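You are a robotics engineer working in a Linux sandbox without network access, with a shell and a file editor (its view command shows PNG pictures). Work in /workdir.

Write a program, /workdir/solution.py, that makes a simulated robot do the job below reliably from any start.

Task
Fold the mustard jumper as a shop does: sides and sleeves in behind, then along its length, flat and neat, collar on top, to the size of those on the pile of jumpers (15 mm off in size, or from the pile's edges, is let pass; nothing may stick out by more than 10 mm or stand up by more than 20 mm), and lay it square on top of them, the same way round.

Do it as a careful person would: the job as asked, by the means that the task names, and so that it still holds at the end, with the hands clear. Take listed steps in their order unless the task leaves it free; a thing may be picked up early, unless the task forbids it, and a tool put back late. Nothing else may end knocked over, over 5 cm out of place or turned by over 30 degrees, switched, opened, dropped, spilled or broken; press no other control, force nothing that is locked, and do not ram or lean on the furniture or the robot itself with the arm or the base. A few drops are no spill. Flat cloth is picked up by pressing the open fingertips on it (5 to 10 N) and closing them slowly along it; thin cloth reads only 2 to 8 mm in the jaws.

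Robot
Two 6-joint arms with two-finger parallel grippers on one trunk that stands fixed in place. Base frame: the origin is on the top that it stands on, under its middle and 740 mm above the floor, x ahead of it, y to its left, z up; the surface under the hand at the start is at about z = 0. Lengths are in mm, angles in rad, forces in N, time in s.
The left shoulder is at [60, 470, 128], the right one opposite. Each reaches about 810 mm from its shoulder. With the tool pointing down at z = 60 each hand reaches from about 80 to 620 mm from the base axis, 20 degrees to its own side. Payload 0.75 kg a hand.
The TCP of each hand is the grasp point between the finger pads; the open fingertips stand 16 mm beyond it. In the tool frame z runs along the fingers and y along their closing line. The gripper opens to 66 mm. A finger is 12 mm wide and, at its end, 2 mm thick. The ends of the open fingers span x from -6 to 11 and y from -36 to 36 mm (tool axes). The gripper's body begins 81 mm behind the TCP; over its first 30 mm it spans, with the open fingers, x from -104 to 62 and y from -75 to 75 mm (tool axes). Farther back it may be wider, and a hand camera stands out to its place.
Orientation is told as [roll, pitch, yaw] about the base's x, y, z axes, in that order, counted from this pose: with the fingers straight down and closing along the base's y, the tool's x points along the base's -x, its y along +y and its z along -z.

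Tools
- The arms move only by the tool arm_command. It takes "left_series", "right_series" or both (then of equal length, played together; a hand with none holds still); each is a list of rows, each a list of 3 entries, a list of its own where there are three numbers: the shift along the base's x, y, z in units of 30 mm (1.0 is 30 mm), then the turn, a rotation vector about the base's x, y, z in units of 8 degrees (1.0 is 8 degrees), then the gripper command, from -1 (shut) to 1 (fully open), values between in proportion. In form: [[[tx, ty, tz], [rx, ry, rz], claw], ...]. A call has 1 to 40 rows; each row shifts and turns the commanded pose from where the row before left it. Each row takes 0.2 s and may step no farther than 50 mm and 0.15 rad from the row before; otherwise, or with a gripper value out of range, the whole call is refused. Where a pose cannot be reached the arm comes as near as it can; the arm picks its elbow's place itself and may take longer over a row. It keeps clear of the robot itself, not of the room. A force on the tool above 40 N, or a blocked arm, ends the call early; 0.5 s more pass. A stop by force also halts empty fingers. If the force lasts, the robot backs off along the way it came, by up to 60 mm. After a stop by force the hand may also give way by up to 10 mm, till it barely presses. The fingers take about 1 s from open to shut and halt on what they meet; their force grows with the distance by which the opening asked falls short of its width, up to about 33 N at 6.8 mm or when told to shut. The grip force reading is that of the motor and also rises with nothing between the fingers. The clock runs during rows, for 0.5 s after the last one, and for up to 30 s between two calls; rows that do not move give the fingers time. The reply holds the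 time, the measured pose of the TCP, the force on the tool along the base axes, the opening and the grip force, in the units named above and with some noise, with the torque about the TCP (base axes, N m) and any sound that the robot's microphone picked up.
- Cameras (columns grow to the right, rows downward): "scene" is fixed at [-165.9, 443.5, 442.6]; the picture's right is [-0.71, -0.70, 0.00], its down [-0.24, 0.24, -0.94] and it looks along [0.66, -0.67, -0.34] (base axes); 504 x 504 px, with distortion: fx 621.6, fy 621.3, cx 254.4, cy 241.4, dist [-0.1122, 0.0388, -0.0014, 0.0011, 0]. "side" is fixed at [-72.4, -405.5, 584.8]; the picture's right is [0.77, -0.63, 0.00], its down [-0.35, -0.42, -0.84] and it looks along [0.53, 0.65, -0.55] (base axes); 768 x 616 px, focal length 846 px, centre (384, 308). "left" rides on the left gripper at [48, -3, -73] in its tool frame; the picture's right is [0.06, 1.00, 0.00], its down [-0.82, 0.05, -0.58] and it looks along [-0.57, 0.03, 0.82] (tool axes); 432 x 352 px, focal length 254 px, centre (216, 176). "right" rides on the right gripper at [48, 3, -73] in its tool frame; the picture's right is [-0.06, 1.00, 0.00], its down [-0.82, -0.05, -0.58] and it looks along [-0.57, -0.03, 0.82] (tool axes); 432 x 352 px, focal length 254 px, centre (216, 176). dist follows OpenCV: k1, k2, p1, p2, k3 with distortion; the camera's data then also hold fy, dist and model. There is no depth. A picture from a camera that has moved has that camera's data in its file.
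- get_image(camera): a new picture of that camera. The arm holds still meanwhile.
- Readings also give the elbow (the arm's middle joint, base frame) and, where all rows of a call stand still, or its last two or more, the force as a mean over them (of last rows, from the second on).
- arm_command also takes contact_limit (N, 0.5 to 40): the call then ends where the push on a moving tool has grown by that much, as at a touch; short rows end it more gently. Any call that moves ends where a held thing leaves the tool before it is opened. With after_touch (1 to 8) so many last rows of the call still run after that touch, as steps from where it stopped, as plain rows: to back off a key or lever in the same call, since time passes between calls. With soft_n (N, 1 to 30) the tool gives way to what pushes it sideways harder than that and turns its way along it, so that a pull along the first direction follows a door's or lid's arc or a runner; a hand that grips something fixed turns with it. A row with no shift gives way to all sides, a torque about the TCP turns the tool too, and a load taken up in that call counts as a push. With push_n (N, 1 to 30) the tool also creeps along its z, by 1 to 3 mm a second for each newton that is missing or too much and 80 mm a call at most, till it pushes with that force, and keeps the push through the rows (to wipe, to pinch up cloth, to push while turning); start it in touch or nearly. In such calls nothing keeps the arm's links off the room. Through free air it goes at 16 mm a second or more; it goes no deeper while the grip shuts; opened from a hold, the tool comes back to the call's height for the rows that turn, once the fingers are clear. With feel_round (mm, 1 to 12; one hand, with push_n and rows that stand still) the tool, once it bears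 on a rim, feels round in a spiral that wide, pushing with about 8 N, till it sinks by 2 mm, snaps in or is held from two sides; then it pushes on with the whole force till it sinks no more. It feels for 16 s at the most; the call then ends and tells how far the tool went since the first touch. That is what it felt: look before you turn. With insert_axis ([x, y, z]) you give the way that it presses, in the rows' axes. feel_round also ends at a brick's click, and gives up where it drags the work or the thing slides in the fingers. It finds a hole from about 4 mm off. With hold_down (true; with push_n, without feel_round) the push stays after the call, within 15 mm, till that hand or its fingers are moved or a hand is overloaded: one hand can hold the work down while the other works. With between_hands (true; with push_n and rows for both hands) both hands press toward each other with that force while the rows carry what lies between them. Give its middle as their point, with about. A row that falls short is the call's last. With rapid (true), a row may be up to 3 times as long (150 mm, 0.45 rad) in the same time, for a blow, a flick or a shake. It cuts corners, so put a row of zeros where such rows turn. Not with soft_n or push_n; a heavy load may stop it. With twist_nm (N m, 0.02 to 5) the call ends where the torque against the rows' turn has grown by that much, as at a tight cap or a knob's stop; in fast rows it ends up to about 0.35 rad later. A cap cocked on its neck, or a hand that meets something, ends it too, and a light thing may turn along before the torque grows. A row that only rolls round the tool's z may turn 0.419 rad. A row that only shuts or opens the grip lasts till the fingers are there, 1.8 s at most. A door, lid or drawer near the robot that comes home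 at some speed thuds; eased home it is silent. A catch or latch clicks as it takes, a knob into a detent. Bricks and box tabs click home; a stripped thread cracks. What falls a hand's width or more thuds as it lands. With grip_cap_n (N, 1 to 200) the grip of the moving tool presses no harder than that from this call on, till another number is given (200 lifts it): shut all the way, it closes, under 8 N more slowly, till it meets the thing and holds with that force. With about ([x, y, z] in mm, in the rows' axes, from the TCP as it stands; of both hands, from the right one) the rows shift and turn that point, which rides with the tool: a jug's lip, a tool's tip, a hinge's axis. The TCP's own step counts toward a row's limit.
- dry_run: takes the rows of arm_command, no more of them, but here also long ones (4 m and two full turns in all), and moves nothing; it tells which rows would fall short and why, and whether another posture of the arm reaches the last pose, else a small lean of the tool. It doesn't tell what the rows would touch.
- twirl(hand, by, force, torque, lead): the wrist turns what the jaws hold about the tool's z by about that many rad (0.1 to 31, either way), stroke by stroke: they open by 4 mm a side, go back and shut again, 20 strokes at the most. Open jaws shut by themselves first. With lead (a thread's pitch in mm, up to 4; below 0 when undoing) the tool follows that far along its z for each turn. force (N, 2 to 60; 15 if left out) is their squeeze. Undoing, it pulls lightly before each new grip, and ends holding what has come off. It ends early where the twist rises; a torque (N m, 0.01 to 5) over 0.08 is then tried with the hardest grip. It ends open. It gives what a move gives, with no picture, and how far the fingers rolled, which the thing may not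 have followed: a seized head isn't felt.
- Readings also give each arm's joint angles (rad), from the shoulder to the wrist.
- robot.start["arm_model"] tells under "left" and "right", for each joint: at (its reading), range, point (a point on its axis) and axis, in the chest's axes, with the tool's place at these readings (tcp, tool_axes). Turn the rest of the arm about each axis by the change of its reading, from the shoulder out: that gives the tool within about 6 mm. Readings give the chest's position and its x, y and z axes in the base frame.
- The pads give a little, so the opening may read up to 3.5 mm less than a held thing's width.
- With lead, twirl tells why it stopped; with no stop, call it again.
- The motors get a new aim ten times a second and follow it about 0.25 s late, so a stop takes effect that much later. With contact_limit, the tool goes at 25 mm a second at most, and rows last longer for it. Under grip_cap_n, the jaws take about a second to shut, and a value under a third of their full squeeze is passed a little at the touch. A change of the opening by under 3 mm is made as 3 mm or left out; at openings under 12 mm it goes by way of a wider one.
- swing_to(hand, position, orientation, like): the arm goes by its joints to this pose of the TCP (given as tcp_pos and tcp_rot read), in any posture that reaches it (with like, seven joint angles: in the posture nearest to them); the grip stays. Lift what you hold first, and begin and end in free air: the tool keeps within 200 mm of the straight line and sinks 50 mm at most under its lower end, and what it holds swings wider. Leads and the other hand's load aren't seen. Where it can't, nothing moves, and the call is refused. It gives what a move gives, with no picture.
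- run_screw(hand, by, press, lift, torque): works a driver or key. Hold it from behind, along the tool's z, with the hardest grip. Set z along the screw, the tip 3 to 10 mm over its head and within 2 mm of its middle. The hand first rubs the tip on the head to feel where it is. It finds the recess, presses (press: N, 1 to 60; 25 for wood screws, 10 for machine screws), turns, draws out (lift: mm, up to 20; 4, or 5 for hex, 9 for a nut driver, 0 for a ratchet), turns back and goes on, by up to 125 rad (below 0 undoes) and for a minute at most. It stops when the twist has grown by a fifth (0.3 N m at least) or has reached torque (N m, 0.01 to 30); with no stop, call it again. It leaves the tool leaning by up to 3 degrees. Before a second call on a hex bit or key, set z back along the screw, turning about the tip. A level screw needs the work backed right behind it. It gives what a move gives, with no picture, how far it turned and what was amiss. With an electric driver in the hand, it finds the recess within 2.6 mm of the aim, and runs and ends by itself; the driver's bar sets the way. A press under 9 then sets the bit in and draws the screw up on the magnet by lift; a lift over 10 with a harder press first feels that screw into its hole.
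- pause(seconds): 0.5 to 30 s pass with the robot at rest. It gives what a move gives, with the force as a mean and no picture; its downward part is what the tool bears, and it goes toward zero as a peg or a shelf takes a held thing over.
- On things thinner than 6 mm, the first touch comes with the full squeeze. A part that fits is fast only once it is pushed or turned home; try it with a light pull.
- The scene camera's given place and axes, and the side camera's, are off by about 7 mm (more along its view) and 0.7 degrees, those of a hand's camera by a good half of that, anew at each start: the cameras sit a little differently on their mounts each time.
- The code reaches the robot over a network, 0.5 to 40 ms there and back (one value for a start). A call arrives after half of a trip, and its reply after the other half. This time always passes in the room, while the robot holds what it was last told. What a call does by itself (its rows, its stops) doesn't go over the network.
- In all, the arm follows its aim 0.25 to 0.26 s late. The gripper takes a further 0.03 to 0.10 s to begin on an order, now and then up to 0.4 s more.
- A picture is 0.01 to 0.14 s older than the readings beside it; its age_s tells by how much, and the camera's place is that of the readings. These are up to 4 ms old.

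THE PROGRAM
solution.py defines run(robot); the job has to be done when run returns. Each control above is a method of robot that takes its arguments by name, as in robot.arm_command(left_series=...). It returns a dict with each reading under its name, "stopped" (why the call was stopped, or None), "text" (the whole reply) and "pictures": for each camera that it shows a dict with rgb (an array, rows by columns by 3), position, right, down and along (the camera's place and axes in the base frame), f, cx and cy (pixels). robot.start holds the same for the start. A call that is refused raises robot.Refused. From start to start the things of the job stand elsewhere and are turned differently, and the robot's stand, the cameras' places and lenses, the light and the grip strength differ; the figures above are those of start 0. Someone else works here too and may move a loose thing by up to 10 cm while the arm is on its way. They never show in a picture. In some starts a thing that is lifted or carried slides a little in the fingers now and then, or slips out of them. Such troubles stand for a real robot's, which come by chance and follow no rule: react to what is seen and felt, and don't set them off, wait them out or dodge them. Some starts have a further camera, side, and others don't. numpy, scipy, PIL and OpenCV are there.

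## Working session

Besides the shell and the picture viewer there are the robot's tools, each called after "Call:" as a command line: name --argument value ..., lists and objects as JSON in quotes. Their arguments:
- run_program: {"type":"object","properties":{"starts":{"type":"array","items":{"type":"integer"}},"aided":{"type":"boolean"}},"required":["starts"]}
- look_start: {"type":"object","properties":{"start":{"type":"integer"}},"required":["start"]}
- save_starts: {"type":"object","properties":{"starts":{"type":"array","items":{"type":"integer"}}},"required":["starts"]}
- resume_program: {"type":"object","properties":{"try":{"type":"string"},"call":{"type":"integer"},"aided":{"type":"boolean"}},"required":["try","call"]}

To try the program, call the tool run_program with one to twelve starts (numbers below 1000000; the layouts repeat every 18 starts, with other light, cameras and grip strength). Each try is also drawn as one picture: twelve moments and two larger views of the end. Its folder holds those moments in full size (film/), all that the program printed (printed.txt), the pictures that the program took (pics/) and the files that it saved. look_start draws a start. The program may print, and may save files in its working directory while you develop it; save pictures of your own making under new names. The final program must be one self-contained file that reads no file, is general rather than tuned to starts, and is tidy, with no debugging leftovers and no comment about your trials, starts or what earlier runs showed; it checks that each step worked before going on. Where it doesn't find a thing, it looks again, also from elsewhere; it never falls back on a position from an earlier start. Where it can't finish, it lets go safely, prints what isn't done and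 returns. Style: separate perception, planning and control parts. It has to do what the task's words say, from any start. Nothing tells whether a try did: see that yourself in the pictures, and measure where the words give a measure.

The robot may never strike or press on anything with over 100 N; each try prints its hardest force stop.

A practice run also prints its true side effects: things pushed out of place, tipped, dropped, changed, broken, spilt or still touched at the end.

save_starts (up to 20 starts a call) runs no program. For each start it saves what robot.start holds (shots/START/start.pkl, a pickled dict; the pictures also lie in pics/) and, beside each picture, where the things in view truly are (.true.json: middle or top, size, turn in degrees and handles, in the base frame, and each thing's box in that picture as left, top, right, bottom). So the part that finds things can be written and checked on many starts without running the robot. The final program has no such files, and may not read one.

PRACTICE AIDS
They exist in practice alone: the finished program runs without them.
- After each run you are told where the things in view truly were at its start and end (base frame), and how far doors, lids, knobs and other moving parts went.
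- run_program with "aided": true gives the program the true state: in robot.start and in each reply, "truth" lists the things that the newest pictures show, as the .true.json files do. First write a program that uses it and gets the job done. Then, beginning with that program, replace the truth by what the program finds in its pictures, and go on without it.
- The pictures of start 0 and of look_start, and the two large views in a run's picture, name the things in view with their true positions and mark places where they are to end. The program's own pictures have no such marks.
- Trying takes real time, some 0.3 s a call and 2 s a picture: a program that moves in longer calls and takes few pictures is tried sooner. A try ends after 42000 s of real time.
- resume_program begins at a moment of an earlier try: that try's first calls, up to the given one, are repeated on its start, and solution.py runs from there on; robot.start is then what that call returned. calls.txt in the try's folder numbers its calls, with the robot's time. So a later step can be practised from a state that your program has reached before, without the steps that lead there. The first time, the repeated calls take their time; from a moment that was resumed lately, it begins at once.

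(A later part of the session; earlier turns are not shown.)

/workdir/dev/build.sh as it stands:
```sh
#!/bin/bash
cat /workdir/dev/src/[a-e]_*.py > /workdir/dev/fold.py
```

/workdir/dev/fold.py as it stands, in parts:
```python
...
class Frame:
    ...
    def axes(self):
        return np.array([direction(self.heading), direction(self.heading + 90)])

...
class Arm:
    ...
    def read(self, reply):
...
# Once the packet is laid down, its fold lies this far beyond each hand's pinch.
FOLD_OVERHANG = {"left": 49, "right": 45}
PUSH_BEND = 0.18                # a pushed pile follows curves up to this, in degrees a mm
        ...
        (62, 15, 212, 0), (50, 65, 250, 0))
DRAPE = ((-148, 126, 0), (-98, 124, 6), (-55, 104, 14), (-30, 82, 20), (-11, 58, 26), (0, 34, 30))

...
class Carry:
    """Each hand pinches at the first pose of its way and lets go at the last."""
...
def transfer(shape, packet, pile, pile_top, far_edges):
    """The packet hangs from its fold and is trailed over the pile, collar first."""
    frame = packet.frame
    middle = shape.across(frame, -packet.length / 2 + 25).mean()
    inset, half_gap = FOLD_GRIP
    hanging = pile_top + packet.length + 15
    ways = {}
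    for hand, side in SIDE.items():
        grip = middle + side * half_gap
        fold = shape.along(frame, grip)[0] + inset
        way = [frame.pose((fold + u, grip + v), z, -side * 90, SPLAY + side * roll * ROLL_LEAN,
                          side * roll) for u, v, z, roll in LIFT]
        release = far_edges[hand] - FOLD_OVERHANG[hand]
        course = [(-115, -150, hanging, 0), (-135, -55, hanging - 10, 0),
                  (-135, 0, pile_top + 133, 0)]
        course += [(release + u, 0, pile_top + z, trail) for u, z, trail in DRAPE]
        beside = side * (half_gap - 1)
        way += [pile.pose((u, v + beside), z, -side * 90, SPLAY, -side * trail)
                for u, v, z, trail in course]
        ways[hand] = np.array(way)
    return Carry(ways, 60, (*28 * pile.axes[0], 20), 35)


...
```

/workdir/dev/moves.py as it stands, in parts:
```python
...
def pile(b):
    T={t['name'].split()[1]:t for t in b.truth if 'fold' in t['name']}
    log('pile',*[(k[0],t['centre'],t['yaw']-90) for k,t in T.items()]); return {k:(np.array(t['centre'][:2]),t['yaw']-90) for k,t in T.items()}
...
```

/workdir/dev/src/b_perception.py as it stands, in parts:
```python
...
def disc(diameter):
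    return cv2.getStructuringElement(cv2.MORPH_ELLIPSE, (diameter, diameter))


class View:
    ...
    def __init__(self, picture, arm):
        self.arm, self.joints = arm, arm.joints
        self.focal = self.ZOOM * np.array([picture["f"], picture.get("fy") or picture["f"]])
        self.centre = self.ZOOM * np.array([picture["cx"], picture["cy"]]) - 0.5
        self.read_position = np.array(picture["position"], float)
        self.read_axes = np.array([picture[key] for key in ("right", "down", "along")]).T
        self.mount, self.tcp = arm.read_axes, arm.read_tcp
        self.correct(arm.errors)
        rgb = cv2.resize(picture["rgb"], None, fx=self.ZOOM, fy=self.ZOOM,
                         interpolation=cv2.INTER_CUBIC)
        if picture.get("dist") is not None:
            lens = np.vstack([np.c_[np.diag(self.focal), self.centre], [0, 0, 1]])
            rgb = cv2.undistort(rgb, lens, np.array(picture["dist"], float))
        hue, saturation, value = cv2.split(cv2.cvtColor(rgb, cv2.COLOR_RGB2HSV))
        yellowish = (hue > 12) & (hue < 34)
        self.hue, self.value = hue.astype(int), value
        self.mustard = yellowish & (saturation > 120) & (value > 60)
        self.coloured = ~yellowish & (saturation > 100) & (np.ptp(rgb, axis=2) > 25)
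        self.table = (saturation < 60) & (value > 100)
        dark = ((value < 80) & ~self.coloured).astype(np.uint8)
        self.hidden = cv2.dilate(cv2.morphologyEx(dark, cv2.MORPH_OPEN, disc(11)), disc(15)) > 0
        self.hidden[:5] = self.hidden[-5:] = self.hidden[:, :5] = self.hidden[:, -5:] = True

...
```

```bash
cd /workdir/dev; cat src/d_control.py src/e_job.py
```

```text
# ---------------------------------------------------------------------------------------------
# Control
# ---------------------------------------------------------------------------------------------

ROW_SHIFT, ROW_TURN, ROWS_PER_CALL = 49, 0.147, 40
SHIFT_UNIT, TURN_UNIT = 30, np.radians(8)
OUT_OF_REACH = re.compile(r"(left|right) hand out of reach\D*(\d+)")
SHORTFALLS = 4                  # so many rows out of reach end a move
SAG = 6                         # a hand comes to rest this far below what its motors are told
CLEAR_HEIGHT = 130
HOVER = 75
EMPTY_GAP = 0.9
JOINT_FRICTION = 8              # shows as a force though the hand touches nothing


class Hands:
    """Moves the true fingertips of both arms."""

    def __init__(self, robot):
        self.robot = robot
        self.arms = {hand: Arm(robot.start, hand) for hand in HANDS}
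        self.opening = dict.fromkeys(HANDS, FULL_OPENING)
        self.command = {hand: (arm.read_tcp, arm.read_axes) for hand, arm in self.arms.items()}
        self.aim, self.trim = {}, {}
        for hand in HANDS:
            self.take_stock(hand)

    def take_stock(self, hand):
        """The aim starts afresh from where the hand is."""
        arm = self.arms[hand]
        heading, roll, pitch = Rotation.from_matrix(arm.axes @ FINGERS_DOWN).as_euler("ZXY", True)
        known = self.aim[hand][3] if hand in self.aim else 0
        self.aim[hand] = pose(arm.tips, arm.tips[2], known + wrapped(heading - known), -pitch, roll)
        self.trim[hand] = np.zeros(6)

    def look(self, hand):
        return View(self.robot.get_image(camera=hand)["pictures"][hand], self.arms[hand])

    def move(self, ways, step=45, opening=None, hold=0):
        """The hands pass their waypoints together."""
        ways = {hand: np.vstack([self.aim[hand], way]) for hand, way in ways.items()}
        legs = np.diff(np.array(list(ways.values())), axis=1)
        counts = np.maximum(np.linalg.norm(legs[..., :3], axis=-1) / step,
                            np.linalg.norm(legs[..., 3:], axis=-1) / 8).max(axis=0)
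        counts = np.maximum(np.ceil(counts - 1e-6), 1).astype(int)
        stations = np.concatenate([leg + np.arange(1, n + 1) / n for leg, n in enumerate(counts)])
        stations = np.r_[stations, [stations[-1]] * hold]
        commands = {}
        for hand, way in ways.items():
            wishes = np.array([np.interp(stations, range(len(way)), part) for part in way.T]).T
            commands[hand] = self._commands(hand, wishes)
            self.aim[hand] = way[-1]
            if opening is not None:
                self.opening[hand] = opening
        self._play(commands)

    def _commands(self, hand, wishes):
        arm, trim = self.arms[hand], self.trim[hand]
        joints, commands = arm.joints, []
        for wish in wishes:
            tcp, axes, joints = arm.command_for(wish[:3] + trim[:3],
                                                rotation(trim[3:]) @ arm.leaned(wish), joints)
            commands.append((tcp, axes))
        return commands

    def _play(self, commands):
        """A row that is out of reach ends its call; the next call goes on from there."""
        targets = [dict(zip(commands, target)) for target in zip(*commands.values())]
        shortfalls = 0
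        while targets and shortfalls < SHORTFALLS:
            rows, targets = self._rows(targets)
            short = self._send(rows[:ROWS_PER_CALL])
            played = min(len(rows), ROWS_PER_CALL, *short.values())
            self.command.update(targets[played - 1])
            targets = targets[played:]
            for hand in short:
                self._anchor(hand)
                shortfalls += 1
        lag = max(np.linalg.norm(self.command[h][0] - self.arms[h].read_tcp) for h in commands)
        if targets or lag > 55:
            self._give_up(commands, "a hand fell short of its aim")

    def _rows(self, targets):
        """Rows that lead through the targets, and what is commanded after each of them."""
        rows, stops = [], [self.command]
        for target in targets:
            steps = {hand: (tcp - stops[-1][hand][0], turn_between(stops[-1][hand][1], axes))
                     for hand, (tcp, axes) in target.items()}
            parts = int(max(max(np.linalg.norm(shift) / ROW_SHIFT, np.linalg.norm(turn) / ROW_TURN)
                            for shift, turn in steps.values())) + 1
            for _ in range(parts):
                row, stop = {}, {}
                for hand, (shift, turn) in steps.items():
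                    still = np.linalg.norm(shift) < 0.3 and np.linalg.norm(turn) < 0.002
                    shift, turn = np.zeros((2, 3)) if still else (shift / parts, turn / parts)
                    tcp, axes = stops[-1][hand]
                    stop[hand] = (tcp + shift, rotation(turn) @ axes)
                    row[hand] = [(shift / SHIFT_UNIT).tolist(), (turn / TURN_UNIT).tolist(),
                                 2 * self.opening[hand] / FULL_OPENING - 1]
                rows.append(row)
                stops.append(stop)
        return rows, stops[1:]

    def _send(self, rows):
        """Gives, for each hand that could not reach a row, the number of that row."""
        hands = list(rows[0])
        try:
            reply = self.robot.arm_command(**{hand + "_series": [row[hand] for row in rows]
                                              for hand in hands})
        except self.robot.Refused as refusal:
            self._give_up(hands, f"a move was refused: {refusal}")
        for arm in self.arms.values():
            arm.read(reply)
        if reply["stopped"]:
            self._give_up(hands, f"a move was stopped: {reply['stopped']}")
        return {hand: int(row) for hand, row in OUT_OF_REACH.findall(reply["text"])}

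    def _anchor(self, hand):
        """After a call that ended early, command the very pose that the hand is in."""
        arm = self.arms[hand]
        with suppress(self.robot.Refused):
            arm.read(self.robot.swing_to(hand=hand, **arm.posture))
        self.command[hand] = (arm.read_tcp - [0, 0, SAG], arm.read_axes)

    def _give_up(self, hands, reason):
        for hand in hands:
            self.take_stock(hand)
            self._anchor(hand)
        raise Setback(reason)

    def travel(self, goals, hold=0):
        """Up into free air, clear of each other, and to the goals with open fingers."""
        def free(wishes):
            return {hand: raised(wish, max(wish[2], CLEAR_HEIGHT)) for hand, wish in wishes.items()}

        here = {hand: self.aim[hand] for hand in goals}
        stops = [here]
        for stop in (free(here), uncrossed(free(here)), uncrossed(free(goals)), free(goals), goals):
            if any(np.any(stop[hand] != stops[-1][hand]) for hand in goals):
                stops.append(stop)
        self.move({hand: [stop[hand] for stop in stops[1:] or stops] for hand in goals},
                  opening=FULL_OPENING, hold=hold)

    def grip(self, hands, opening):
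        self.move({hand: self.aim[hand] for hand in hands}, opening=opening)

    def settle(self, hands, tolerance=1.5):
        """Trim away the soft joints' miss over the table."""
        for _ in range(3):
            late = {}
            for hand in hands:
                arm, aim = self.arms[hand], self.aim[hand]
                shift = (aim[:3] - arm.tips) * [1, 1, 0]
                turn = turn_between(arm.axes, arm.leaned(aim))
                if max(np.linalg.norm(shift), 50 * np.linalg.norm(turn)) > tolerance:
                    limit = np.repeat([15, 0.06], 3)
                    self.trim[hand] = np.clip(self.trim[hand] + np.r_[shift, 0.7 * turn],
                                              -limit, limit)
                    late[hand] = aim
            if not late:
                return
            self.move(late)

    def level(self, heights):
        """Bring the fingertips to these heights, whatever the joints give."""
        for _ in range(3):
            misses = {hand: z - self.arms[hand].tips[2] for hand, z in heights.items()}
            late = {hand: raised(self.aim[hand], self.aim[hand][2] + np.clip(miss, -10, 10))
                    for hand, miss in misses.items() if abs(miss) > 2.5}
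            if not late:
                return
            self.move(late)

    def press(self, goals, force, opening):
        """From above the goals, the fingertips come down till they press with this force."""
        self.move({hand: raised(goal, goal[2] + 14) for hand, goal in goals.items()}, step=22,
                  opening=opening)
        self.settle(goals)
        free = {hand: self.arms[hand].support for hand in goals}
        self.move({hand: raised(goal, goal[2] + 1) for hand, goal in goals.items()}, step=7)
        while True:
            lower = {}
            for hand, goal in goals.items():
                arm, aim = self.arms[hand], self.aim[hand]
                push = arm.support - free[hand]
                if arm.tips[2] < goal[2] + 7:
                    push = max(push, arm.tips[2] - aim[2] - 14)
                else:
                    push -= JOINT_FRICTION
                if push < force and aim[2] > goal[2] - 35:
                    step = np.interp(np.linalg.norm(arm.tips - arm.shoulder), [380, 600], [2.5, 6])
                    lower[hand] = raised(aim, aim[2] - step)
            if not lower:
                return
            self.move(lower)

    def holding(self, hands):
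        return all(self.arms[hand].gap > EMPTY_GAP for hand in hands)

    def pinch(self, plan, force):
        """Pinch the cloth at the ways' starts; a hand that misses it tries farther in."""
        empty = plan.ways
        for inward in (0, 6, 12):
            if inward:
                self.let_go(empty, plan.opening)
            self.press({hand: way[0] + np.r_[inward * unit((way[3] - way[0])[:2]), 0, 0, 0, 0]
                        for hand, way in empty.items()}, force, plan.opening)
            self.grip(empty, 0)
            self.grip(empty, 0)
            empty = {hand: way for hand, way in plan.ways.items() if not self.holding([hand])}
            if not empty:
                return
        raise Setback("the fingers missed the cloth")

    def carry(self, plan, force):
        """Pinch the cloth, take it along the ways and let go; after a mishap, put it back."""
        self.pinch(plan, force)
        for hand, way in plan.ways.items():
            self.aim[hand] = way[0]
        try:
            self.move({hand: [*way[1:-1], raised(way[-1], way[-1][2] + 8)]
                       for hand, way in plan.ways.items()}, step=25)
            if not self.holding(plan.ways):
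                raise Setback("the cloth slipped out of the fingers")
        except Setback:
            self._retrace(plan.ways)
            raise
        self.settle(plan.ways, 3)
        self.level({hand: way[-1][2] for hand, way in plan.ways.items()})
        self.let_go(plan.ways, plan.release, plan.withdraw)

    def _retrace(self, ways):
        if any(self.holding([hand]) for hand in ways):
            misses = sum(np.linalg.norm(way[:, :3] - self.arms[hand].tips, axis=1)
                         for hand, way in ways.items())
            self.move({hand: way[misses.argmin()::-1] for hand, way in ways.items()}, step=25)

    def let_go(self, hands, opening=30, withdraw=(0, 0, 18)):
        self.grip(hands, opening)
        away = np.array([[*withdraw, 0, 0, 0], [*withdraw[:2], 65, 0, 0, 0]])
        self.move({hand: self.aim[hand] + away for hand in hands}, step=17)

    def drag(self, ways, force):
        """Press on something with open fingertips and slide it along the ways."""
        self.press({hand: way[0] for hand, way in ways.items()}, force, FULL_OPENING)
        self.move({hand: [raised(wish, self.aim[hand][2]) for wish in way[1:]]
                   for hand, way in ways.items()}, step=18)
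        self.move({hand: raised(way[-1], way[-1][2] + 60) for hand, way in ways.items()}, step=20)

    def pat(self, goals, force):
        """Press straight down and lift again; gives the heights at which the fingers bore."""
        self.press(goals, force, FULL_OPENING)
        heights = {hand: self.arms[hand].tips[2] for hand in goals}
        self.move({hand: raised(goal, goal[2] + HOVER) for hand, goal in goals.items()}, step=20)
        return heights

    def nudge(self, ways):
        """Line up at the ways' second poses, push slowly on to the third and draw back."""
        self.move({hand: way[:2] for hand, way in ways.items()}, step=20)
        self.settle(ways, 3)
        self.level({hand: way[1][2] for hand, way in ways.items()})
        ways = {hand: np.array(way) + self.aim[hand] - way[1] for hand, way in ways.items()}
        self.move({hand: way[2] for hand, way in ways.items()}, step=8)
        self.move({hand: way[3:] for hand, way in ways.items()}, step=16)

    def shove(self, hand, way):
        """Push along the way with the open fingertips just clear of the table."""
        arm = self.arms[hand]
        self.travel({hand: raised(way[0], CLEAR_HEIGHT + 40)})
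        self.press({hand: way[0]}, 4, FULL_OPENING)
        level = z = min(arm.tips[2], way[0][2]) + 2
        for first in range(1, len(way) - 1, 3):
            self.move({hand: [raised(wish, z) for wish in way[first:-1][:3]]}, step=16)
            if arm.tips[2] > level + 10:
                self.move({hand: raised(way[first - 1], arm.tips[2])}, step=16)
                raise Setback("the fingers ride up what they push")
            z -= np.clip(min(0.7 * (arm.tips[2] - level), 0.4 * (6 - arm.support)), -3, 4)
        self.move({hand: [raised(way[-1], z) for z in (level + 10, CLEAR_HEIGHT + 40)]}, step=25)


# ---------------------------------------------------------------------------------------------
# The job
# ---------------------------------------------------------------------------------------------

TRIES = 4
PINCH_FORCE, DRAG_FORCE, PILE_FORCE = 6, 5, 19
PACKET_HEIGHT = 12
PILE_RIM = 2                    # the pile's corners stand out this far beyond its sides
PILE_SHOULDER = 3               # its outline lies this far below a pressing fingertip
STICK_OUT, SIZE_TOLERANCE = 10, 15
PILE_GUESSES = ((390, 520), (390, 340), (300, 620), (470, 600))


class Job:
    def __init__(self, robot):
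        self.hands = Hands(robot)
        self.frame = None           # the jumper's: at the neck, later in the packet's middle
        self.shape = None           # its outline, as long as nothing has touched it
        self.sleeves_out = [1, -1]
        self.open_sides = [1, -1]
        self.packet = None
        self.pile = self.pile_hue = self.pile_top = self.size = None
        self.home = None            # where the pile stood, once it has been moved
        self.loaded = False
        self.flaws = []

    def steps(self):
        return [("find the jumper", self.calibrate),
                ("measure the pile", self.measure_pile),
                ("fold the left sleeve", lambda: self.fold_sleeve(1)),
                ("fold the right sleeve", lambda: self.fold_sleeve(-1)),
                ("fold the first side", self.fold_side),
                ("fold the second side", self.fold_side),
                ("fold it along its length", self.fold_length),
                ("turn the packet", self.turn_packet),
                ("bring the pile nearer", self.fetch_pile),
                ("lay the packet on the pile", self.lay_on_pile),
                ("pat it flat", self.pat_flat),
                ("square it up", self.square_up)]

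    def persist(self, step):
        """Run a step; after a setback, let go, look afresh and run it again."""
        for tries_left in reversed(range(TRIES)):
            try:
                return step()
            except Setback as setback:
                self.shape = None
                self.free_hands()
                if not tries_left:
                    raise Unfinished(str(setback)) from None

    def free_hands(self):
        for _ in range(TRIES):
            low = [hand for hand in HANDS if self.hands.aim[hand][2] < CLEAR_HEIGHT
                   or self.hands.opening[hand] < FULL_OPENING]
            try:
                if low:
                    self.hands.let_go(low, FULL_OPENING)
                return
            except Setback:
                continue

    # Looking

    def survey(self, centre, half_widths, stagger, z):
        """The jumper's whole outline; if need be, look again from elsewhere."""
        for wider in (0, 50, 130):
            self.hands.travel({hand: survey_pose(arm, centre, half_widths[SIDE[hand]] + wider,
                                                 stagger)
                               for hand, arm in self.hands.arms.items()}, hold=1)
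            shape, seen = mustard_shape([self.hands.look(hand) for hand in HANDS], centre.origin, z)
            if seen > 0.9:
                return shape
            if shape:
                centre = Frame(*shape.centroid, centre.heading)
        raise Setback("the jumper is not wholly in view")

    def look_at_jumper(self):
        if self.shape:
            return
        half_widths = {side: 330 if side in self.sleeves_out else 170 if side in self.open_sides
                       else 130 for side in (1, -1)}
        shape = self.survey(self.frame.moved(180), half_widths, 70, 4 if self.open_sides else 8)
        if self.open_sides:
            self.frame, miss = align(shape, landmarks(self.open_sides), self.frame)
            if miss > 12:
                raise Setback("the jumper does not lie flat")
        else:
            strip = fit_box(lambda z: shape.points, Box(self.frame, 0, 0, 0)).frame
            self.frame = strip.moved(shape.along(strip, 0)[1] - BODY_LENGTH)
        self.shape = shape

    def look_at_packet(self):
        if not self.shape:
            upright = replace(self.frame, heading=0)
            self.shape = self.survey(upright, {1: 130, -1: 130}, 25, PACKET_HEIGHT)
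            self.packet = fit_box(lambda z: self.shape.points, Box(self.frame, 0, 0, 0))
            self.frame = self.packet.frame

    def look_down(self, frame, z, offsets, half_size=135):
        views = []
        for wish in overhead_poses(self.hands.arms["left"], frame, z, offsets, half_size):
            self.hands.travel({"left": wish}, hold=1)
            views.append(self.hands.look("left"))
        return views

    def pile_mask(self, view):
        return view.mustard if self.loaded else view.of_hue(self.pile_hue)

    def find_pile(self):
        for place in PILE_GUESSES:
            view, = self.look_down(Frame(*place, 0), 450, [-40], 200)
            centre, hue = pile_patch(view, view.mustard if self.loaded else view.coloured, 60)
            if centre is not None:
                self.pile_hue = hue
                box = top_box([view], self.pile_mask, Box(Frame(*centre, 0), 0, 0, 60))
                if box:
                    return box
        raise Setback("the pile is not in view")

    def look_at_pile(self, offsets=(0,)):
        """The top of the pile, seen from right above it."""
        guess = self.pile or self.find_pile()
        for _ in range(3):
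            views = self.look_down(guess.frame, guess.height + 315, offsets)
            box = top_box(views, self.pile_mask, guess)
            if box and box.frame.is_near(guess.frame, 35, 45) and min(box.length, box.width) > 120:
                return box, views
            guess = replace(guess, frame=(box or self.find_pile()).frame)
        raise Setback("the top of the pile is not in view")

    def look_at_laid_jumper(self):
        self.stand_aside("right", 100)
        laid, views = self.look_at_pile()
        return laid, views[0]

    def approach(self, ways, mask_of, shape, z):
        """Hover over the ways' starts and make sure that the thing is still there."""
        self.hands.travel({hand: raised(way[0], way[0][2] + HOVER) for hand, way in ways.items()},
                          hold=1)
        views = [self.hands.look(hand) for hand in ways]
        for view, way in zip(views, ways.values()):
            if mismatch(view, mask_of(view), shape, z, way[0][:2]) > 0.1:
                raise Setback("the work is no longer where it was seen")
        return views

    # Handling

    def stand_aside(self, hand, middle_y):
        self.hands.travel({hand: aside_pose(hand, middle_y)})

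    def carry(self, planner, *details):
        """Plan from the survey, then once more from close by, and carry that out."""
        shape, self.shape = self.shape, None
        views = self.approach(planner(shape, *details).ways, lambda view: view.mustard, shape, 8)
        self.hands.carry(planner(refined(shape, views, 5), *details), PINCH_FORCE)

    def drag(self, ways, goal):
        self.approach(ways, lambda view: view.mustard, self.shape, 8)
        self.shape = None
        self.hands.drag(ways, DRAG_FORCE)
        self.frame = goal

    def bring_to(self, goal, y_tolerance):
        for _ in range(3):
            self.look_at_jumper()
            if (abs(self.frame.x - goal.x) < 28 and abs(self.frame.y - goal.y) < y_tolerance
                    and abs(self.frame.heading - goal.heading) < 7):
                return
            self.drag(*pull(self.shape, self.frame, goal))
        self.look_at_jumper()

    # Steps

    def calibrate(self):
        """Find the flat jumper, and learn the arms' errors from its known outline."""
        for centre in (Frame(350, -40, 0), Frame(260, -40, 0), Frame(430, -100, 0)):
            self.hands.travel({hand: survey_pose(arm, centre, 310, 60)
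                               for hand, arm in self.hands.arms.items()}, hold=1)
            views = [self.hands.look(hand) for hand in HANDS]
            shape, _ = mustard_shape(views, centre.origin, FLAT_HEIGHT, carve=False)
            if shape:
                break
        else:
            raise Setback("no mustard jumper is in view")
        frame, _ = align(shape, CUT.points, Frame(*(shape.centroid - CUT.centroid), 0))
        for goals in calibration_poses(frame.world((180, 0))):
            self.hands.travel(goals, hold=1)
            views += [self.hands.look(hand) for hand in HANDS]
        errors, self.frame = calibrate(self.hands.arms, views, frame)
        for hand, arm in self.hands.arms.items():
            arm.correct(errors[hand])

    def measure_pile(self):
        self.pile = None
        self.pile, views = self.look_at_pile((-100, 25))
        if collar_turn(views[-1], self.pile) != 0:
            raise Setback("the pile's collar does not face the robot")
        goal = self.pile.frame.pose((0, 0), self.pile.height + 12)
        self.approach({"left": [goal]}, self.pile_mask, self.pile, self.pile.height)
        self.pile_top = self.hands.pat({"left": goal}, PINCH_FORCE)["left"]
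        self.pile = top_box(views[-1:], self.pile_mask,
                            replace(self.pile, height=self.pile_top - PILE_SHOULDER))
        self.size = self.pile.length, self.pile.width

    def fold_sleeve(self, side):
        self.look_at_jumper()
        if overhang(self.shape, self.frame, side) > FOLDED_SLEEVE_REACH:
            self.stand_aside(HAND_ON[-side], self.frame.y)
            self.carry(sleeve_fold, self.frame, side)
            self.look_at_jumper()
        if overhang(self.shape, self.frame, side) > FOLDED_SLEEVE_REACH:
            raise Setback("the sleeve still lies out")
        self.sleeves_out.remove(side)

    def fold_side(self):
        """The side that lies nearer to the middle of the table goes first."""
        self.look_at_jumper()
        side = min(self.open_sides, key=lambda side: side * (self.frame.y - 8))
        self.bring_to(Frame(WORK_X, -side * 35, 0), 28)
        self.carry(side_fold, self.frame, side, self.size[1] + NARROWING, len(self.open_sides) == 1)
        self.open_sides.remove(side)
        try:
            self.persist(self.look_at_jumper)
            if np.ptp(self.shape.across(self.frame, 250)) > 265 - 50 * (not self.open_sides):
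                raise Setback("the side did not stay folded")
        except Setback:
            self.open_sides.append(side)
            raise

    def fold_length(self):
        self.bring_to(Frame(WORK_X, 0, 0), 60)
        neck = self.frame
        self.carry(length_fold, neck, self.size[0])
        self.frame = neck.moved(85, turn=-180)
        self.persist(self.look_at_packet)
        if self.packet.length > 0.75 * BODY_LENGTH:
            self.frame = neck
            raise Setback("the hem did not stay on the collar")

    def turn_packet(self):
        for _ in range(4):
            self.look_at_packet()
            if self.frame.is_near(PARKING, 35, 15):
                return
            self.drag(*turning_stroke(self.frame, PARKING))
        raise Setback("the packet does not follow the hands")

    def fetch_pile(self):
        self.stand_aside("right", 0)
        for _ in range(3):
            self.pile, _ = self.look_at_pile()
            start = self.pile.frame
            goal = loading_place(self.home or start)
            if start.is_near(goal, 25, 10):
                return
            ways = gliding(start, goal, {"left": ((0, 0), 0, 0)}, self.pile_top + 6)
            self.approach(ways, self.pile_mask, self.pile, self.pile.height)
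            self.home = self.home or start
            self.hands.drag(ways, PILE_FORCE)
            self.pile = replace(self.pile, frame=goal)
        raise Setback("the pile does not follow the hand")

    def lay_on_pile(self):
        self.shape = None
        self.fetch_pile()
        self.hands.travel(over_far_edge(self.pile, self.pile_top + 45), hold=1)
        views = {hand: self.hands.look(hand) for hand in HANDS}
        far_edges = {hand: far_end(view, self.pile_mask(view), self.pile)
                     for hand, view in views.items()}
        self.turn_packet()
        self.carry(transfer, self.packet, self.pile.frame, self.pile_top, far_edges)
        self.loaded = True
        self.pile = replace(self.pile, height=self.pile_top + 22)

    def pat_flat(self):
        for goals in pats(self.pile.frame, self.pile_top + 32):
            self.hands.travel({hand: raised(goal, goal[2] + HOVER) for hand, goal in goals.items()})
            self.hands.pat(goals, PINCH_FORCE)

    def square_up(self):
        """Sides that stand out are nudged in, deeper each time that they spring back."""
        below, half_width = self.pile.frame, self.size[1] / 2 + PILE_RIM + STICK_OUT
        laid, view = self.look_at_laid_jumper()
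        for depth in (9, 13):
            out = bulges(view, self.pile, half_width)
            if len(out) < 3 or not laid.frame.is_near(below, 20, 12):
                break
            rounds = nudges(below, out, half_width, depth, self.pile_top + 13)
            self.approach(rounds[0], self.pile_mask, laid, laid.height)
            for ways in rounds:
                self.hands.nudge(ways)
            laid, view = self.look_at_laid_jumper()
        if not laid.frame.is_near(below, 12, 8) or len(bulges(view, self.pile, half_width + 5)):
            self.flaws.append("the jumper does not lie square on the pile")
        excess = np.subtract((laid.length, laid.width), self.size) - 2 * PILE_RIM
        if np.abs(excess).max() > SIZE_TOLERANCE:
            self.flaws.append("the jumper is not folded to the size of the pile")

    def return_pile(self):
        self.stand_aside("right", 0)
        for tolerance in (15, 20, 25, 35):
            self.pile = replace(self.pile, frame=self.look_at_pile()[0].frame)
            if self.pile.frame.is_near(self.home, tolerance, 15):
                return
            way, reached = pile_push(self.pile.frame, self.home, self.size[1] / 2 + PILE_RIM + 6)
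            self.hands.shove("left", way)
            self.pile = replace(self.pile, frame=reached)
        raise Setback("the pile does not go back to its place")

    def clear_hands(self):
        self.hands.travel({hand: aside_pose(hand, 0) for hand in HANDS})

    def run(self):
        steps = self.steps()
        for index, (name, step) in enumerate(steps):
            if not self.attempt(name, step):
                self.flaws += [f"not begun: {later}" for later, _ in steps[index + 1:]]
                break
        if self.home:
            self.attempt("put the pile back", self.return_pile)
        self.attempt("clear the hands", self.clear_hands)
        print("\n".join(self.flaws) or "The jumper lies folded on the pile.")

    def attempt(self, name, step):
        try:
            self.persist(step)
        except Unfinished as reason:
            self.flaws.append(f"could not {name}: {reason}")
            return False
        return True


def run(robot):
    Job(robot).run()
```

```bash
cd /workdir/dev; cat shift.py; cat pale.py; cat caltest.py; cat score2.py; cat release.py | head -60; ls ../ | head -50
```

```text
"""Experiment: release variants, and pushing the laid packet back by its fold."""
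import numpy as np, fold as F, wrap, exp
from dataclasses import replace
ORDER=[219,224,225,223,227,228,218,226,230,231,232,233]
RELEASE=[(60,38,26,14),(52,42,16,26)]
def local():
    T={t['name'].split()[-2]:t for t in wrap.S['truth'] or []}
    if 'blue' in T: wrap.S['blue']=F.Frame(*T['blue']['centre'][:2],T['blue']['yaw']-90)
    if 'mustard' not in T or 'blue' not in wrap.S: return ''
    t,f=T['mustard'],wrap.S['blue']; I=lambda a:np.int_(np.round(a)).tolist(); c=f.local(np.array(t['own_corners'])[:,:2])
    return f"n{I(f.local(t['neck'][:2]))} c{I(f.local(t['centre'][:2]))} cuffs{I(c[:2,0])} sh{I(c[2:,0])} top{t['top_z']:.0f} b{wrap.fr(f)}"
def measure(J,tag):
    below=J.pile.frame; J.stand_aside('right',100); v,=J.look_down(below,J.pile.height+315,(0,))
    P=below.local(v.cast(v.edge(v.mustard),J.pile.height)); P=P[np.abs(P).max(1)<140]
    cut=lambda k,u:(lambda c:[int(c.min()),int(c.max())] if len(c) else [])(P[np.abs(P[:,k]-u)<6,1-k])
    wrap.log('  MEASURE',tag,'along',*[cut(1,u) for u in(-60,-30,0,30,60)],'across',*[cut(0,u) for u in(-55,0,55)],local())
    wrap.dump('m_'+tag,pic=wrap.S['pic']); wrap.snap(J.hands.robot,'m_'+tag)
    return np.median(P[(P[:,0]>50)&(np.abs(P[:,1])<65),0])
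def push(J,kind,far,end):
    f,H,z=J.pile.frame,J.hands,J.pile_top+12
    course=((far+26,0),(far+16,0),(end,0),(end+16,3),(far+26,25))
    if kind=='A': ways={h:[f.pose((u,s*48),z+l,-s*90,F.SPLAY,-s*18) for u,l in course] for h,s in F.SIDE.items()}
    else: ways={'left':[f.pose((u+4,0),z+l,0,-14) for u,l in course]}
    wrap.log('  PUSH',kind,round(far),round(end))
    H.travel({h:F.raised(w[0],z+F.HOVER) for h,w in ways.items()})
    if kind=='A': H.grip(ways,12)
    H.nudge(ways)
def run(robot,snaps=True):
    k=ORDER.index(wrap.variant()) if wrap.variant() in ORDER else wrap.variant(); opening,z,du,dz=RELEASE[k%2]
    if not wrap.S.get('shift'):
        wrap.S['shift']=1; exp.extra(); F.FOLD_OVERHANG={'left':38,'right':33}; F.DRAPE=F.DRAPE[:-1]+((0,z,30),); old=F.transfer
        F.transfer=lambda *a:replace(old(*a),withdraw=(*du*a[2].axes[0],dz),release=opening)
        def note(H,tag): wrap.snap(H.robot,tag,('side','left')); wrap.log('  REL',tag,local(),wrap.state(H,F.HANDS))
        wrap.after(F,'far_end',lambda *a:local())
        wrap.after(F.Hands,'level',lambda r,H,*a:wrap.S['step']=='lay' and note(H,'held'))
        wrap.after(F.Hands,'level',lambda r,H,*a:wrap.S['step']=='length' and wrap.snap(H.robot,'length_held'))
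        wrap.after(F.Hands,'grip',lambda r,H,h,o:wrap.S['step']=='lay' and o and note(H,'open'))
        wrap.after(F.Hands,'let_go',lambda r,H,*a:wrap.S['step']=='lay' and note(H,'away'))
        wrap.after(F.Hands,'move',lambda r,H,w,step=45,**k:step==8 and note(H,'pushed'))
        def square(J):
            far=measure(J,'0')
            for i,kind in enumerate(('AB','BA')[k//2%2]):
                push(J,kind,far,min(87-10,far-20)); far=measure(J,str(i+1))
        F.Job.square_up=square
    return wrap.run(robot,until='return',snaps=snaps)
if __name__=='__main__':
    import os,sys,mock
    for n in map(int,sys.argv[1:]):
        os.makedirs(f'/tmp/mock/start{n}',exist_ok=True); os.chdir(f'/tmp/mock/start{n}'); open('log.txt','w'); m=mock.Mock(n); run(m,False)
        L=open('log.txt').read(); print(L[L.index('== lay'):])
        for k,v in m.worst.items(): print('    ',*k,*v)
import glob,cv2,numpy as np,fold as F,sys
S=int(sys.argv[1]); R=[]
def masks(f):
    rgb=cv2.resize(cv2.imread(f)[:,:,::-1],None,fx=2,fy=2,interpolation=cv2.INTER_CUBIC); h,s,v=cv2.split(cv2.cvtColor(rgb,cv2.COLOR_RGB2HSV))
    strong=(h>12)&(h<34)&(s>120)&(v>60); weak=cv2.erode(np.uint8((h>15)&(h<34)&(s>S)&(v>100)|strong),F.disc(5))>0
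    n,l,st,_=cv2.connectedComponentsWithStats(np.uint8(weak|strong)); share=np.bincount(l.ravel(),strong.ravel())/st[:,4]
    return rgb,strong,weak&~strong,weak&~strong&(share[l]>.5)
seen=set()
for run in sorted(glob.glob('../runs/0[2-5]*_start*'),reverse=True):
    n=run.split('start')[-1]; fs=sorted(glob.glob(run+'/pics/*t.png'))
    if n in seen or len(fs)<40: continue
    seen.add(n); o=[(int(k.sum()),int((w&~k).sum()),f) for f in fs[2::3] for _,s,w,k in[masks(f)]]
    R.append((max(o),max(o,key=lambda x:x[1])))
print(len(R)); ims=[]
for i in(0,1):
    top=sorted([r[i] for r in R],key=lambda x:-x[i])[:12]; print([(t[i],t[2][8:]) for t in top])
    for t in top:
        rgb,s,w,k=masks(t[2]); rgb[k]=rgb[k]//2+np.uint8([0,0,127]); rgb[w&~k]=rgb[w&~k]//2+np.uint8([127,0,60]); ims.append(cv2.resize(rgb,(330,269),interpolation=cv2.INTER_AREA))
cv2.imwrite('/tmp/c.png',np.vstack([np.hstack(ims[i:i+6]) for i in range(0,24,6)])[:,:,::-1])
import pickle,glob,numpy as np,sys,re
import fold as F
np.set_printoptions(precision=1,suppress=True,linewidth=200)
for run in sorted(glob.glob(f'../runs/{sys.argv[1]}_start*')):
    arms={}; views=[]; truth=None
    for f in sorted(glob.glob(run+'/*_cal_*.pkl')):
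        d=pickle.load(open(f,'rb')); a=pickle.loads(d['arm']); v=F.View(d['raw'],a); v.arm=arms.setdefault(a.hand,a); views.append(v)
        for t in d['truth'] or []:
            if 'must' in t['name']: truth=t
    shape,_=F.mustard_shape(views[:2],np.array([350,-40.]),2,carve=False)
    fr0,_=F.align(shape,F.CUT.points,F.Frame(*(shape.centroid-F.CUT.centroid),0))
    c=np.array(truth['own_corners'])[:,:2]; vv=c[0]-c[1]; yaw=F.bearing(vv)-90
    for w in map(int,sys.argv[2:]):
        F.TIP_WEIGHT=w
        for v in views: v.correct(np.zeros(15))
        e,fr=F.calibrate(arms,views,fr0); o=''
        for h in F.HANDS:
            own=[v for v in views if v.arm.hand==h]; m=own[0].at_fingertips(F.tip_corners(own))-F.TIP_CORNERS
            o+=f' {h[0]} tip{m.mean(0)} w{m[2:,1].mean()-m[:2,1].mean():.1f} mount{e[h][9:12]}{np.degrees(e[h][12:])}'
        print(run[-2:],w,'neck err',fr.origin-truth['neck'][:2],f'{fr.heading-yaw:.1f}',o)
"""score2.py RUNS -> extents of the laid jumper against the top slab, from a plain run's pictures."""
import sys,glob,json,numpy as np,cv2,fold as F
class NoArm:
    joints=None; read_axes=np.eye(3); read_tcp=np.zeros(3); errors=np.zeros(15)
    def truly(s,p,a,j,e): return p,a
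def view(f):
    d=json.load(open(f[:-4]+'.json')); d['rgb']=cv2.imread(f)[:,:,::-1].copy(); v=F.View(d,NoArm()); v.rgb=cv2.resize(d['rgb'],None,fx=2,fy=2,interpolation=cv2.INTER_CUBIC); v.name=f; return v
ims=[]; o=[]
for run in sorted(sum((glob.glob(f'/workdir/runs/{r}'+('' if 'start' in r else '_start*')) for r in sys.argv[1].split(',')),[]),key=lambda x:int(x.split('start')[-1])):
    name=run.split('start')[-1]; bare=laid=None
    for f in sorted(glob.glob(run+'/pics/*_left.png'))[14:]:
        d=json.load(open(f[:-4]+'.json')); x,y,z=d['position']
        if not(z>340 and 90<y<235 and d['along'][2]<-.85): continue
        v=view(f); g=F.table_grid(v.position[:2],45,3); vis=v.from_above(~v.hidden,g,70)>0
        if (v.from_above(v.of_hue(110),g,70)>0)[vis].mean()>.8: bare=v; laid=None
        elif bare and abs(z-bare.position[2]-27)<14 and np.linalg.norm(v.position[:2]-bare.position[:2])<30 and (v.from_above(v.mustard,g,92)>0)[vis].mean()>.6: laid=v
    if not laid: print(name,'-'); continue
    # level the camera: the slab's outline gives place and scale
    b=F.top_box([bare],lambda v:v.of_hue(110),F.Box(F.Frame(*bare.position[:2],-15),0,0,65)); k=np.array([b.length/171,b.width/166]); f=b.frame
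    G=f.world(F.table_grid(np.zeros(2),125,.5)[::-1,::-1]*k); v=laid; z=92
    P=f.local(v.cast(v.edge(v.mustard),z))/k; P=P[np.abs(P).max(1)<135]
    med=lambda a,s:np.median(s*P[(s*P[:,a]>50)&(np.abs(P[:,1-a])<65),a])
    md=[med(0,-1),med(0,1),med(1,-1),med(1,1)]; ext=[-P[:,0].min(),P[:,0].max(),-P[:,1].min(),P[:,1].max()]
    box=F.fit_box(lambda z:P,F.Box(F.Frame(0,0,0),0,0,0)); prof=[np.ptp(P[np.abs(P[:,0]-u)<5,1]) for u in(-62,-35,0,35,62)]; o.append(md+ext+prof)
    print(name,'near/far/right/left median',np.int_(np.round(md)).tolist(),'max',np.int_(np.round(ext)).tolist(),f'size {md[0]+md[1]:.0f}x{md[2]+md[3]:.0f} ({ext[0]+ext[1]:.0f}x{ext[2]+ext[3]:.0f}) turn {box.frame.heading:.1f} slab {b.length:.0f}x{b.width:.0f} W',np.int_(prof).tolist())
    im=np.dstack([v.from_above(v.rgb[...,c],G,z) for c in range(3)]).copy()
    for h,col in((86,(255,255,255)),(100,(255,0,0)),(71,(0,0,255))):
        a,bb=int(249-2*h),int(249+2*h); cv2.rectangle(im,(a,a),(bb,bb),col,1)
    im=cv2.resize(im,(350,350),interpolation=cv2.INTER_AREA); cv2.putText(im,name,(4,18),0,.6,(255,0,255),2); ims.append(im)
print('mean',np.mean(o,0).round(1),'sd',np.std(o,0).round(1))
while len(ims)%6: ims.append(ims[0]*0)
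cv2.imwrite('/tmp/s.png',np.vstack([np.hstack(ims[i:i+6]) for i in range(0,len(ims),6)])[:,:,::-1])
import sys,glob,pickle,numpy as np,fold as F
for run in sorted(glob.glob(f'../runs/{sys.argv[1]}_start*')):
    o=[]; f0=None
    for f in sorted(glob.glob(run+'/*.pkl')):
        if not any(k in f for k in('_lay_','_p2_','_pat_end','_square_left')): continue
        T=pickle.load(open(f,'rb'))['truth'] or []
        for t in T:
            if 'blue' in t['name']: f0=F.Frame(*t['centre'][:2],t['yaw']-90)
        if not any(k in f for k in('p2_left','lay_end','square_left')): continue
        for t in T:
            if 'must' in t['name']:
                c=f0.local(np.array(t['own_corners'])[:,:2]); I=lambda a:np.int_(np.round(a)).tolist()
                o.append(f"n{I(f0.local(t['neck'][:2]))} c{I(f0.local(t['centre'][:2]))} sh{I(c[2:,0])}")
    print(run[-3:],' | '.join(o[:3]))
dev
pics
runs
shots
solution.py
start0
```

```bash
cd /workdir/dev; python - <<'E'
import re
p='src/c_planning.py'; s=open(p).read()
assert 'return Carry(ways, 60, (*28 * pile.axes[0], 20), 35)' in s
s=s.replace('return Carry(ways, 60, (*28 * pile.axes[0], 20), 35)','return Carry(ways, 60, (*20 * pile.axes[0], 20), 56)')
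assert '(-11, 58, 26), (0, 34, 30))' in s
s=s.replace('(-11, 58, 26), (0, 34, 30))','(-11, 58, 26), (0, 40, 30))')
s=s.replace('FOLD_OVERHANG = {"left": 49, "right": 45}','FOLD_OVERHANG = {"left": 50, "right": 46}')
open(p,'w').write(s)
p='src/b_perception.py'; s=open(p).read()
old='''        self.mustard = yellowish & (saturation > 120) & (value > 60)
'''
new='''        rich = yellowish & (saturation > 120) & (value > 60)
        sheen = yellowish & (hue > 15) & (saturation > 70) & (value > 100)
        self.mustard = rich | (cv2.erode(np.uint8(rich | sheen), disc(5)) > 0)
'''
assert old in s
s=s.replace(old,new); open(p,'w').write(s)
E
./build.sh; awk 'length>100' fold.py; diff fold.py ../solution.py; (OMP_NUM_THREADS=1 python caltest.py 059 10 > /tmp/cal_new.txt 2>&1 &) ; mkdir -p /tmp/old && cp ../solution.py /tmp/old/fold.py && cp caltest.py /tmp/old/ && sed -i 's#\.\./runs#/workdir/runs#' /tmp/old/caltest.py && (cd /tmp/old; OMP_NUM_THREADS=1 python caltest.py 059 10 > /tmp/cal_old.txt 2>&1); sleep 5; cut -c1-60 /tmp/cal_old.txt; echo; cut -c1-60 /tmp/cal_new.txt; nproc
```

```text
341,343c341
<         rich = yellowish & (saturation > 120) & (value > 60)
<         sheen = yellowish & (hue > 15) & (saturation > 70) & (value > 100)
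<         self.mustard = rich | (cv2.erode(np.uint8(rich | sheen), disc(5)) > 0)
---
>         self.mustard = yellowish & (saturation > 120) & (value > 60)
621c619
< FOLD_OVERHANG = {"left": 50, "right": 46}
---
> FOLD_OVERHANG = {"left": 49, "right": 45}
629c627
< DRAPE = ((-148, 126, 0), (-98, 124, 6), (-55, 104, 14), (-30, 82, 20), (-11, 58, 26), (0, 40, 30))
---
> DRAPE = ((-148, 126, 0), (-98, 124, 6), (-55, 104, 14), (-30, 82, 20), (-11, 58, 26), (0, 34, 30))
853c851
<     return Carry(ways, 60, (*20 * pile.axes[0], 20), 56)
---
>     return Carry(ways, 60, (*28 * pile.axes[0], 20), 35)
18 10 neck err [-5.2  0.3] -0.2  l tip[0.3 0.1] w0.8 mount[-
19 10 neck err [-8.7 -0.8] -0.3  l tip[ 0.3 -0.1] w0.5 mount
23 10 neck err [-0.7  2.6] 0.0  l tip[ 0.2 -0.2] w0.2 mount[
24 10 neck err [-4.3  1.7] 0.3  l tip[0.4 0.2] w0.9 mount[ 1
25 10 neck err [-3.7  3.3] 0.6  l tip[0.4 1.3] w3.1 mount[ 3
26 10 neck err [-2.2  3.3] 0.2  l tip[ 0.3 -0.2] w0.5 mount[
27 10 neck err [-11.3  -3.4] -0.3  l tip[ 0.2 -1.2] w3.3 mou
28 10 neck err [0.6 1.6] 0.2  l tip[0.1 0. ] w0.3 mount[2.3 
30 10 neck err [-1.2  5.8] 0.3  l tip[ 0.4 -0.3] w0.7 mount[
31 10 neck err [-2.5  7.9] 0.2  l tip[ 0.2 -0. ] w0.6 mount[
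32 10 neck err [-6.6  0.5] 0.1  l tip[ 0.1 -0.1] w0.4 mount[
33 10 neck err [-2.8  6.2] 1.5  l tip[ 0.2 -0.1] w1.1 mount[

18 10 neck err [-5.3  0.4] -0.2  l tip[0.3 0.1] w0.9 mount[-
19 10 neck err [-8.7 -0.8] -0.3  l tip[ 0.3 -0.1] w0.5 mount
23 10 neck err [-0.7  2.6] 0.0  l tip[ 0.2 -0.2] w0.2 mount[
24 10 neck err [-4.3  1.8] 0.3  l tip[0.4 0.2] w0.9 mount[ 1
25 10 neck err [-3.8  3.3] 0.6  l tip[0.3 1.3] w3.1 mount[ 3
26 10 neck err [-2.1  3.4] 0.3  l tip[ 0.3 -0.1] w0.5 mount[
27 10 neck err [-7.8 -4.8] -0.2  l tip[ 0.2 -0.8] w2.2 mount
28 10 neck err [0.6 1.6] 0.2  l tip[0.1 0. ] w0.3 mount[2.3 
30 10 neck err [-1.2  5.7] 0.3  l tip[ 0.4 -0.3] w0.6 mount[
31 10 neck err [-2.5  7.7] 0.2  l tip[ 0.2 -0. ] w0.6 mount[
32 10 neck err [-6.3  0.6] 0.1  l tip[ 0.1 -0.1] w0.4 mount[
33 10 neck err [-2.8  6.2] 1.6  l tip[ 0.2 -0.1] w1.1 mount[
2
```

```bash
cd /workdir/dev; grep -h "MEASURE 0" ../runs/059_start*/log.txt | cut -c1-220; cat masks.py
```

```text
  MEASURE 0 along [-80, 96] [-75, 99] [-76, 100] [-80, -78] [-74, 96] across [-82, 83] [-86, 88] [-93, 89] n[-74, -6] c[35, -3] cuffs[83, 83] sh[-20, -9] top113 b(324,169,-15.0)
  MEASURE 0 along [-77, 103] [-71, 103] [-70, 101] [-76, 100] [-74, 94] across [-86, 77] [-91, 82] [-94, 92] n[-66, -8] c[38, -6] cuffs[76, 86] sh[-11, -12] top118 b(353,173,-23.0)
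  MEASURE 0 along [-85, 97] [-79, 101] [-76, 101] [-78, 100] [-75, 97] across [-82, 76] [-84, 84] [-89, 91] n[-76, -3] c[33, -2] cuffs[85, 75] sh[-3, -31] top116 b(349,168,-23.0)
  MEASURE 0 along [-72, 100] [-72, 102] [-72, 103] [-72, -69] [-78, 97] across [-80, 88] [-86, 93] [-89, 87] n[-67, 3] c[36, 0] cuffs[80, 82] sh[-27, -19] top115 b(311,162,-12.0)
  MEASURE 0 along [-77, 87] [-91, 93] [-82, 96] [-80, 100] [-88, -84] across [-82, 87] [-81, 91] [-87, 86] n[-85, 17] c[31, 4] cuffs[95, 68] sh[-33, -46] top113 b(310,155,-11.0)
  MEASURE 0 along [-68, 102] [-70, 105] [-72, 104] [-76, 101] [-84, 97] across [-77, 90] [-85, 96] [-90, 90] n[-63, 6] c[38, -1] cuffs[88, 63] sh[-25, -7] top117 b(311,159,-11.0)
  MEASURE 0 along [-85, 99] [-77, 104] [-74, 104] [-80, -79] [-72, 102] across [-85, 81] [-85, 82] [-88, 80] n[-77, -8] c[35, -5] cuffs[97, 85] sh[-28, -28] top115 b(306,161,-11.0)
  MEASURE 0 along [-75, 97] [-75, 100] [-68, 104] [-69, -68] [-76, 103] across [-73, 78] [-82, 83] [-92, 85] n[-67, 5] c[38, -5] cuffs[87, 70] sh[-13, -11] top117 b(345,160,-21.0)
  MEASURE 0 along [-81, 99] [-82, 103] [-73, 103] [-66, -64] [-75, 99] across [-75, 76] [-79, 88] [-86, 83] n[-62, 1] c[38, -1] cuffs[88, 74] sh[-15, -20] top119 b(312,149,-12.0)
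  MEASURE 0 along [-69, 101] [-74, 104] [-74, 106] [-76, -71] [-78, 100] across [-67, 89] [-76, 92] [-84, 92] n[-64, 8] c[39, 4] cuffs[79, 86] sh[-22, -10] top119 b(323,159,-13.0)
  MEASURE 0 along [-76, 100] [-73, 102] [-69, 101] [-76, 99] [-73, 95] across [-79, 81] [-82, 83] [-87, 80] n[-69, -3] c[37, -3] cuffs[80, 88] sh[-33, -16] top116 b(355,159,-24.0)
import sys,glob,json,numpy as np,cv2,fold as F
class NoArm:
    joints=None; read_axes=np.eye(3); read_tcp=np.zeros(3); errors=np.zeros(15)
    def truly(s,p,a,j,e): return p,a
def view(f):
    d=json.load(open(f[:-4]+'.json')); d['rgb']=cv2.imread(f)[:,:,::-1].copy(); v=F.View(d,NoArm()); v.rgb=cv2.resize(d['rgb'],None,fx=2,fy=2,interpolation=cv2.INTER_CUBIC); v.name=f; return v
if __name__=='__main__':
    rows=[]
    for h in F.HANDS:
        r=[]
        for f in sorted(glob.glob(f'../runs/{sys.argv[1]}/pics/0*_{h}.png'))[1:8]:
            v=view(f); im=v.rgb.copy(); im[v.mustard]=im[v.mustard]//2+np.uint8([0,0,120]); r.append(cv2.resize(im,None,fx=.33,fy=.33,interpolation=cv2.INTER_AREA))
        rows.append(np.hstack(r))
    cv2.imwrite('/tmp/c.png',np.vstack(rows)[:,:,::-1])
```

```bash
cd /workdir/dev; python masks.py 058_start227; OMP_NUM_THREADS=1 timeout 500 python mock.py 3 9 2>&1 | tail -30
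```

```text
3 [184.0, 0.0] (469,526,-1.0) -> (499,524,-4.4) END ['the jumper does not lie square on the pile', 'the jumper is not folded to the size of the pile'] t 326 real 37 calls 271 drags 5 reseen 0
     length pole 17 right [116. -36. 145.]
     turn pole 15 right [151. -14.  72.]
     lay clash 2 [402. 195. 108.] [361.  96. 109.]
     lay pole 1 right [166.  64. 294.]
     return pile 11 left [457. 426.  14.]
9 [134.0, 0.0] (299,556,7.0) -> (330,561,7.8) END ['the jumper does not lie square on the pile', 'the jumper is not folded to the size of the pile'] t 323 real 38 calls 277 drags 5 reseen 0
     length pole 15 right [117. -39.  56.]
     turn pole 14 right [151. -16.  52.]
     lay clash 2 [223. 228. 194.] [203. 122. 195.]
     return pile 11 left [261. 104.  14.]
```

View /tmp/c.png

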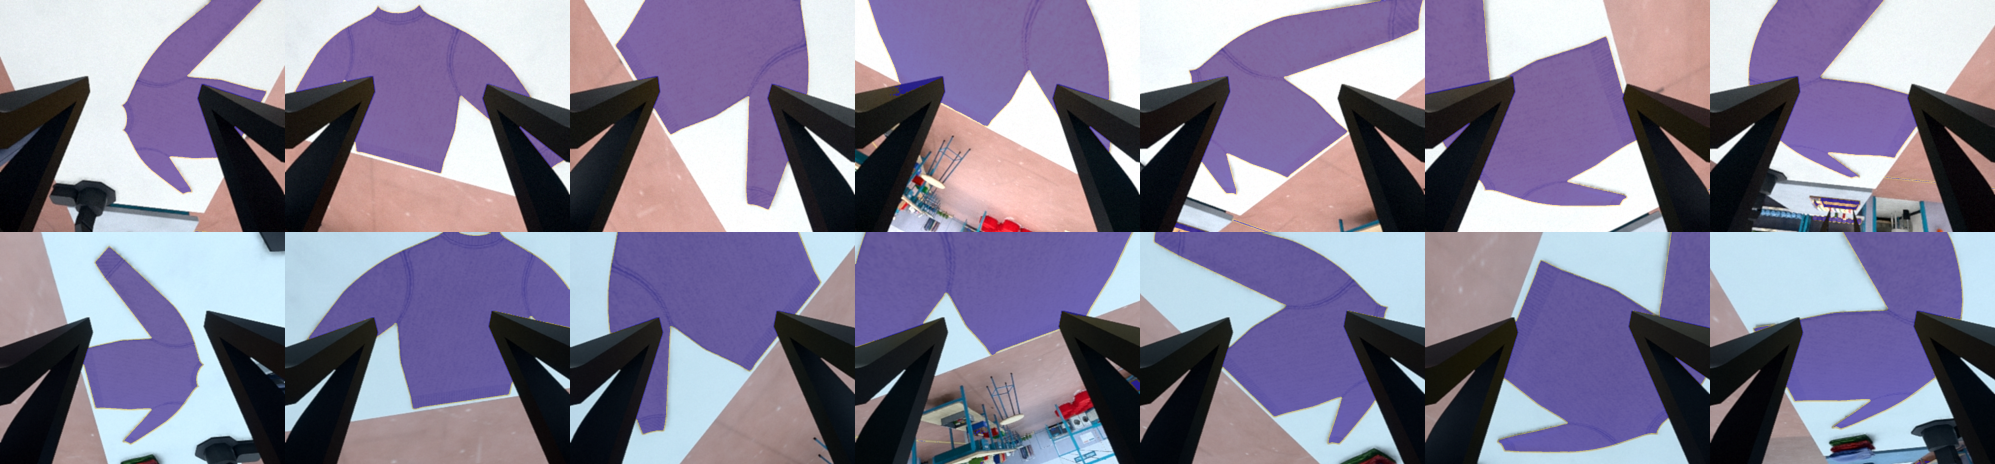

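```bash
cd /workdir/dev; cp fold.py ../solution.py; cp fold.py fold_060.txt; python -c "import ast;ast.parse(open('/workdir/solution.py').read())"; grep -n "sheen\|FOLD_OVERHANG =\|20 \* pile" ../solution.py
```

```text
342:        sheen = yellowish & (hue > 15) & (saturation > 70) & (value > 100)
343:        self.mustard = rich | (cv2.erode(np.uint8(rich | sheen), disc(5)) > 0)
621:FOLD_OVERHANG = {"left": 50, "right": 46}
853:    return Carry(ways, 60, (*20 * pile.axes[0], 20), 56)
```

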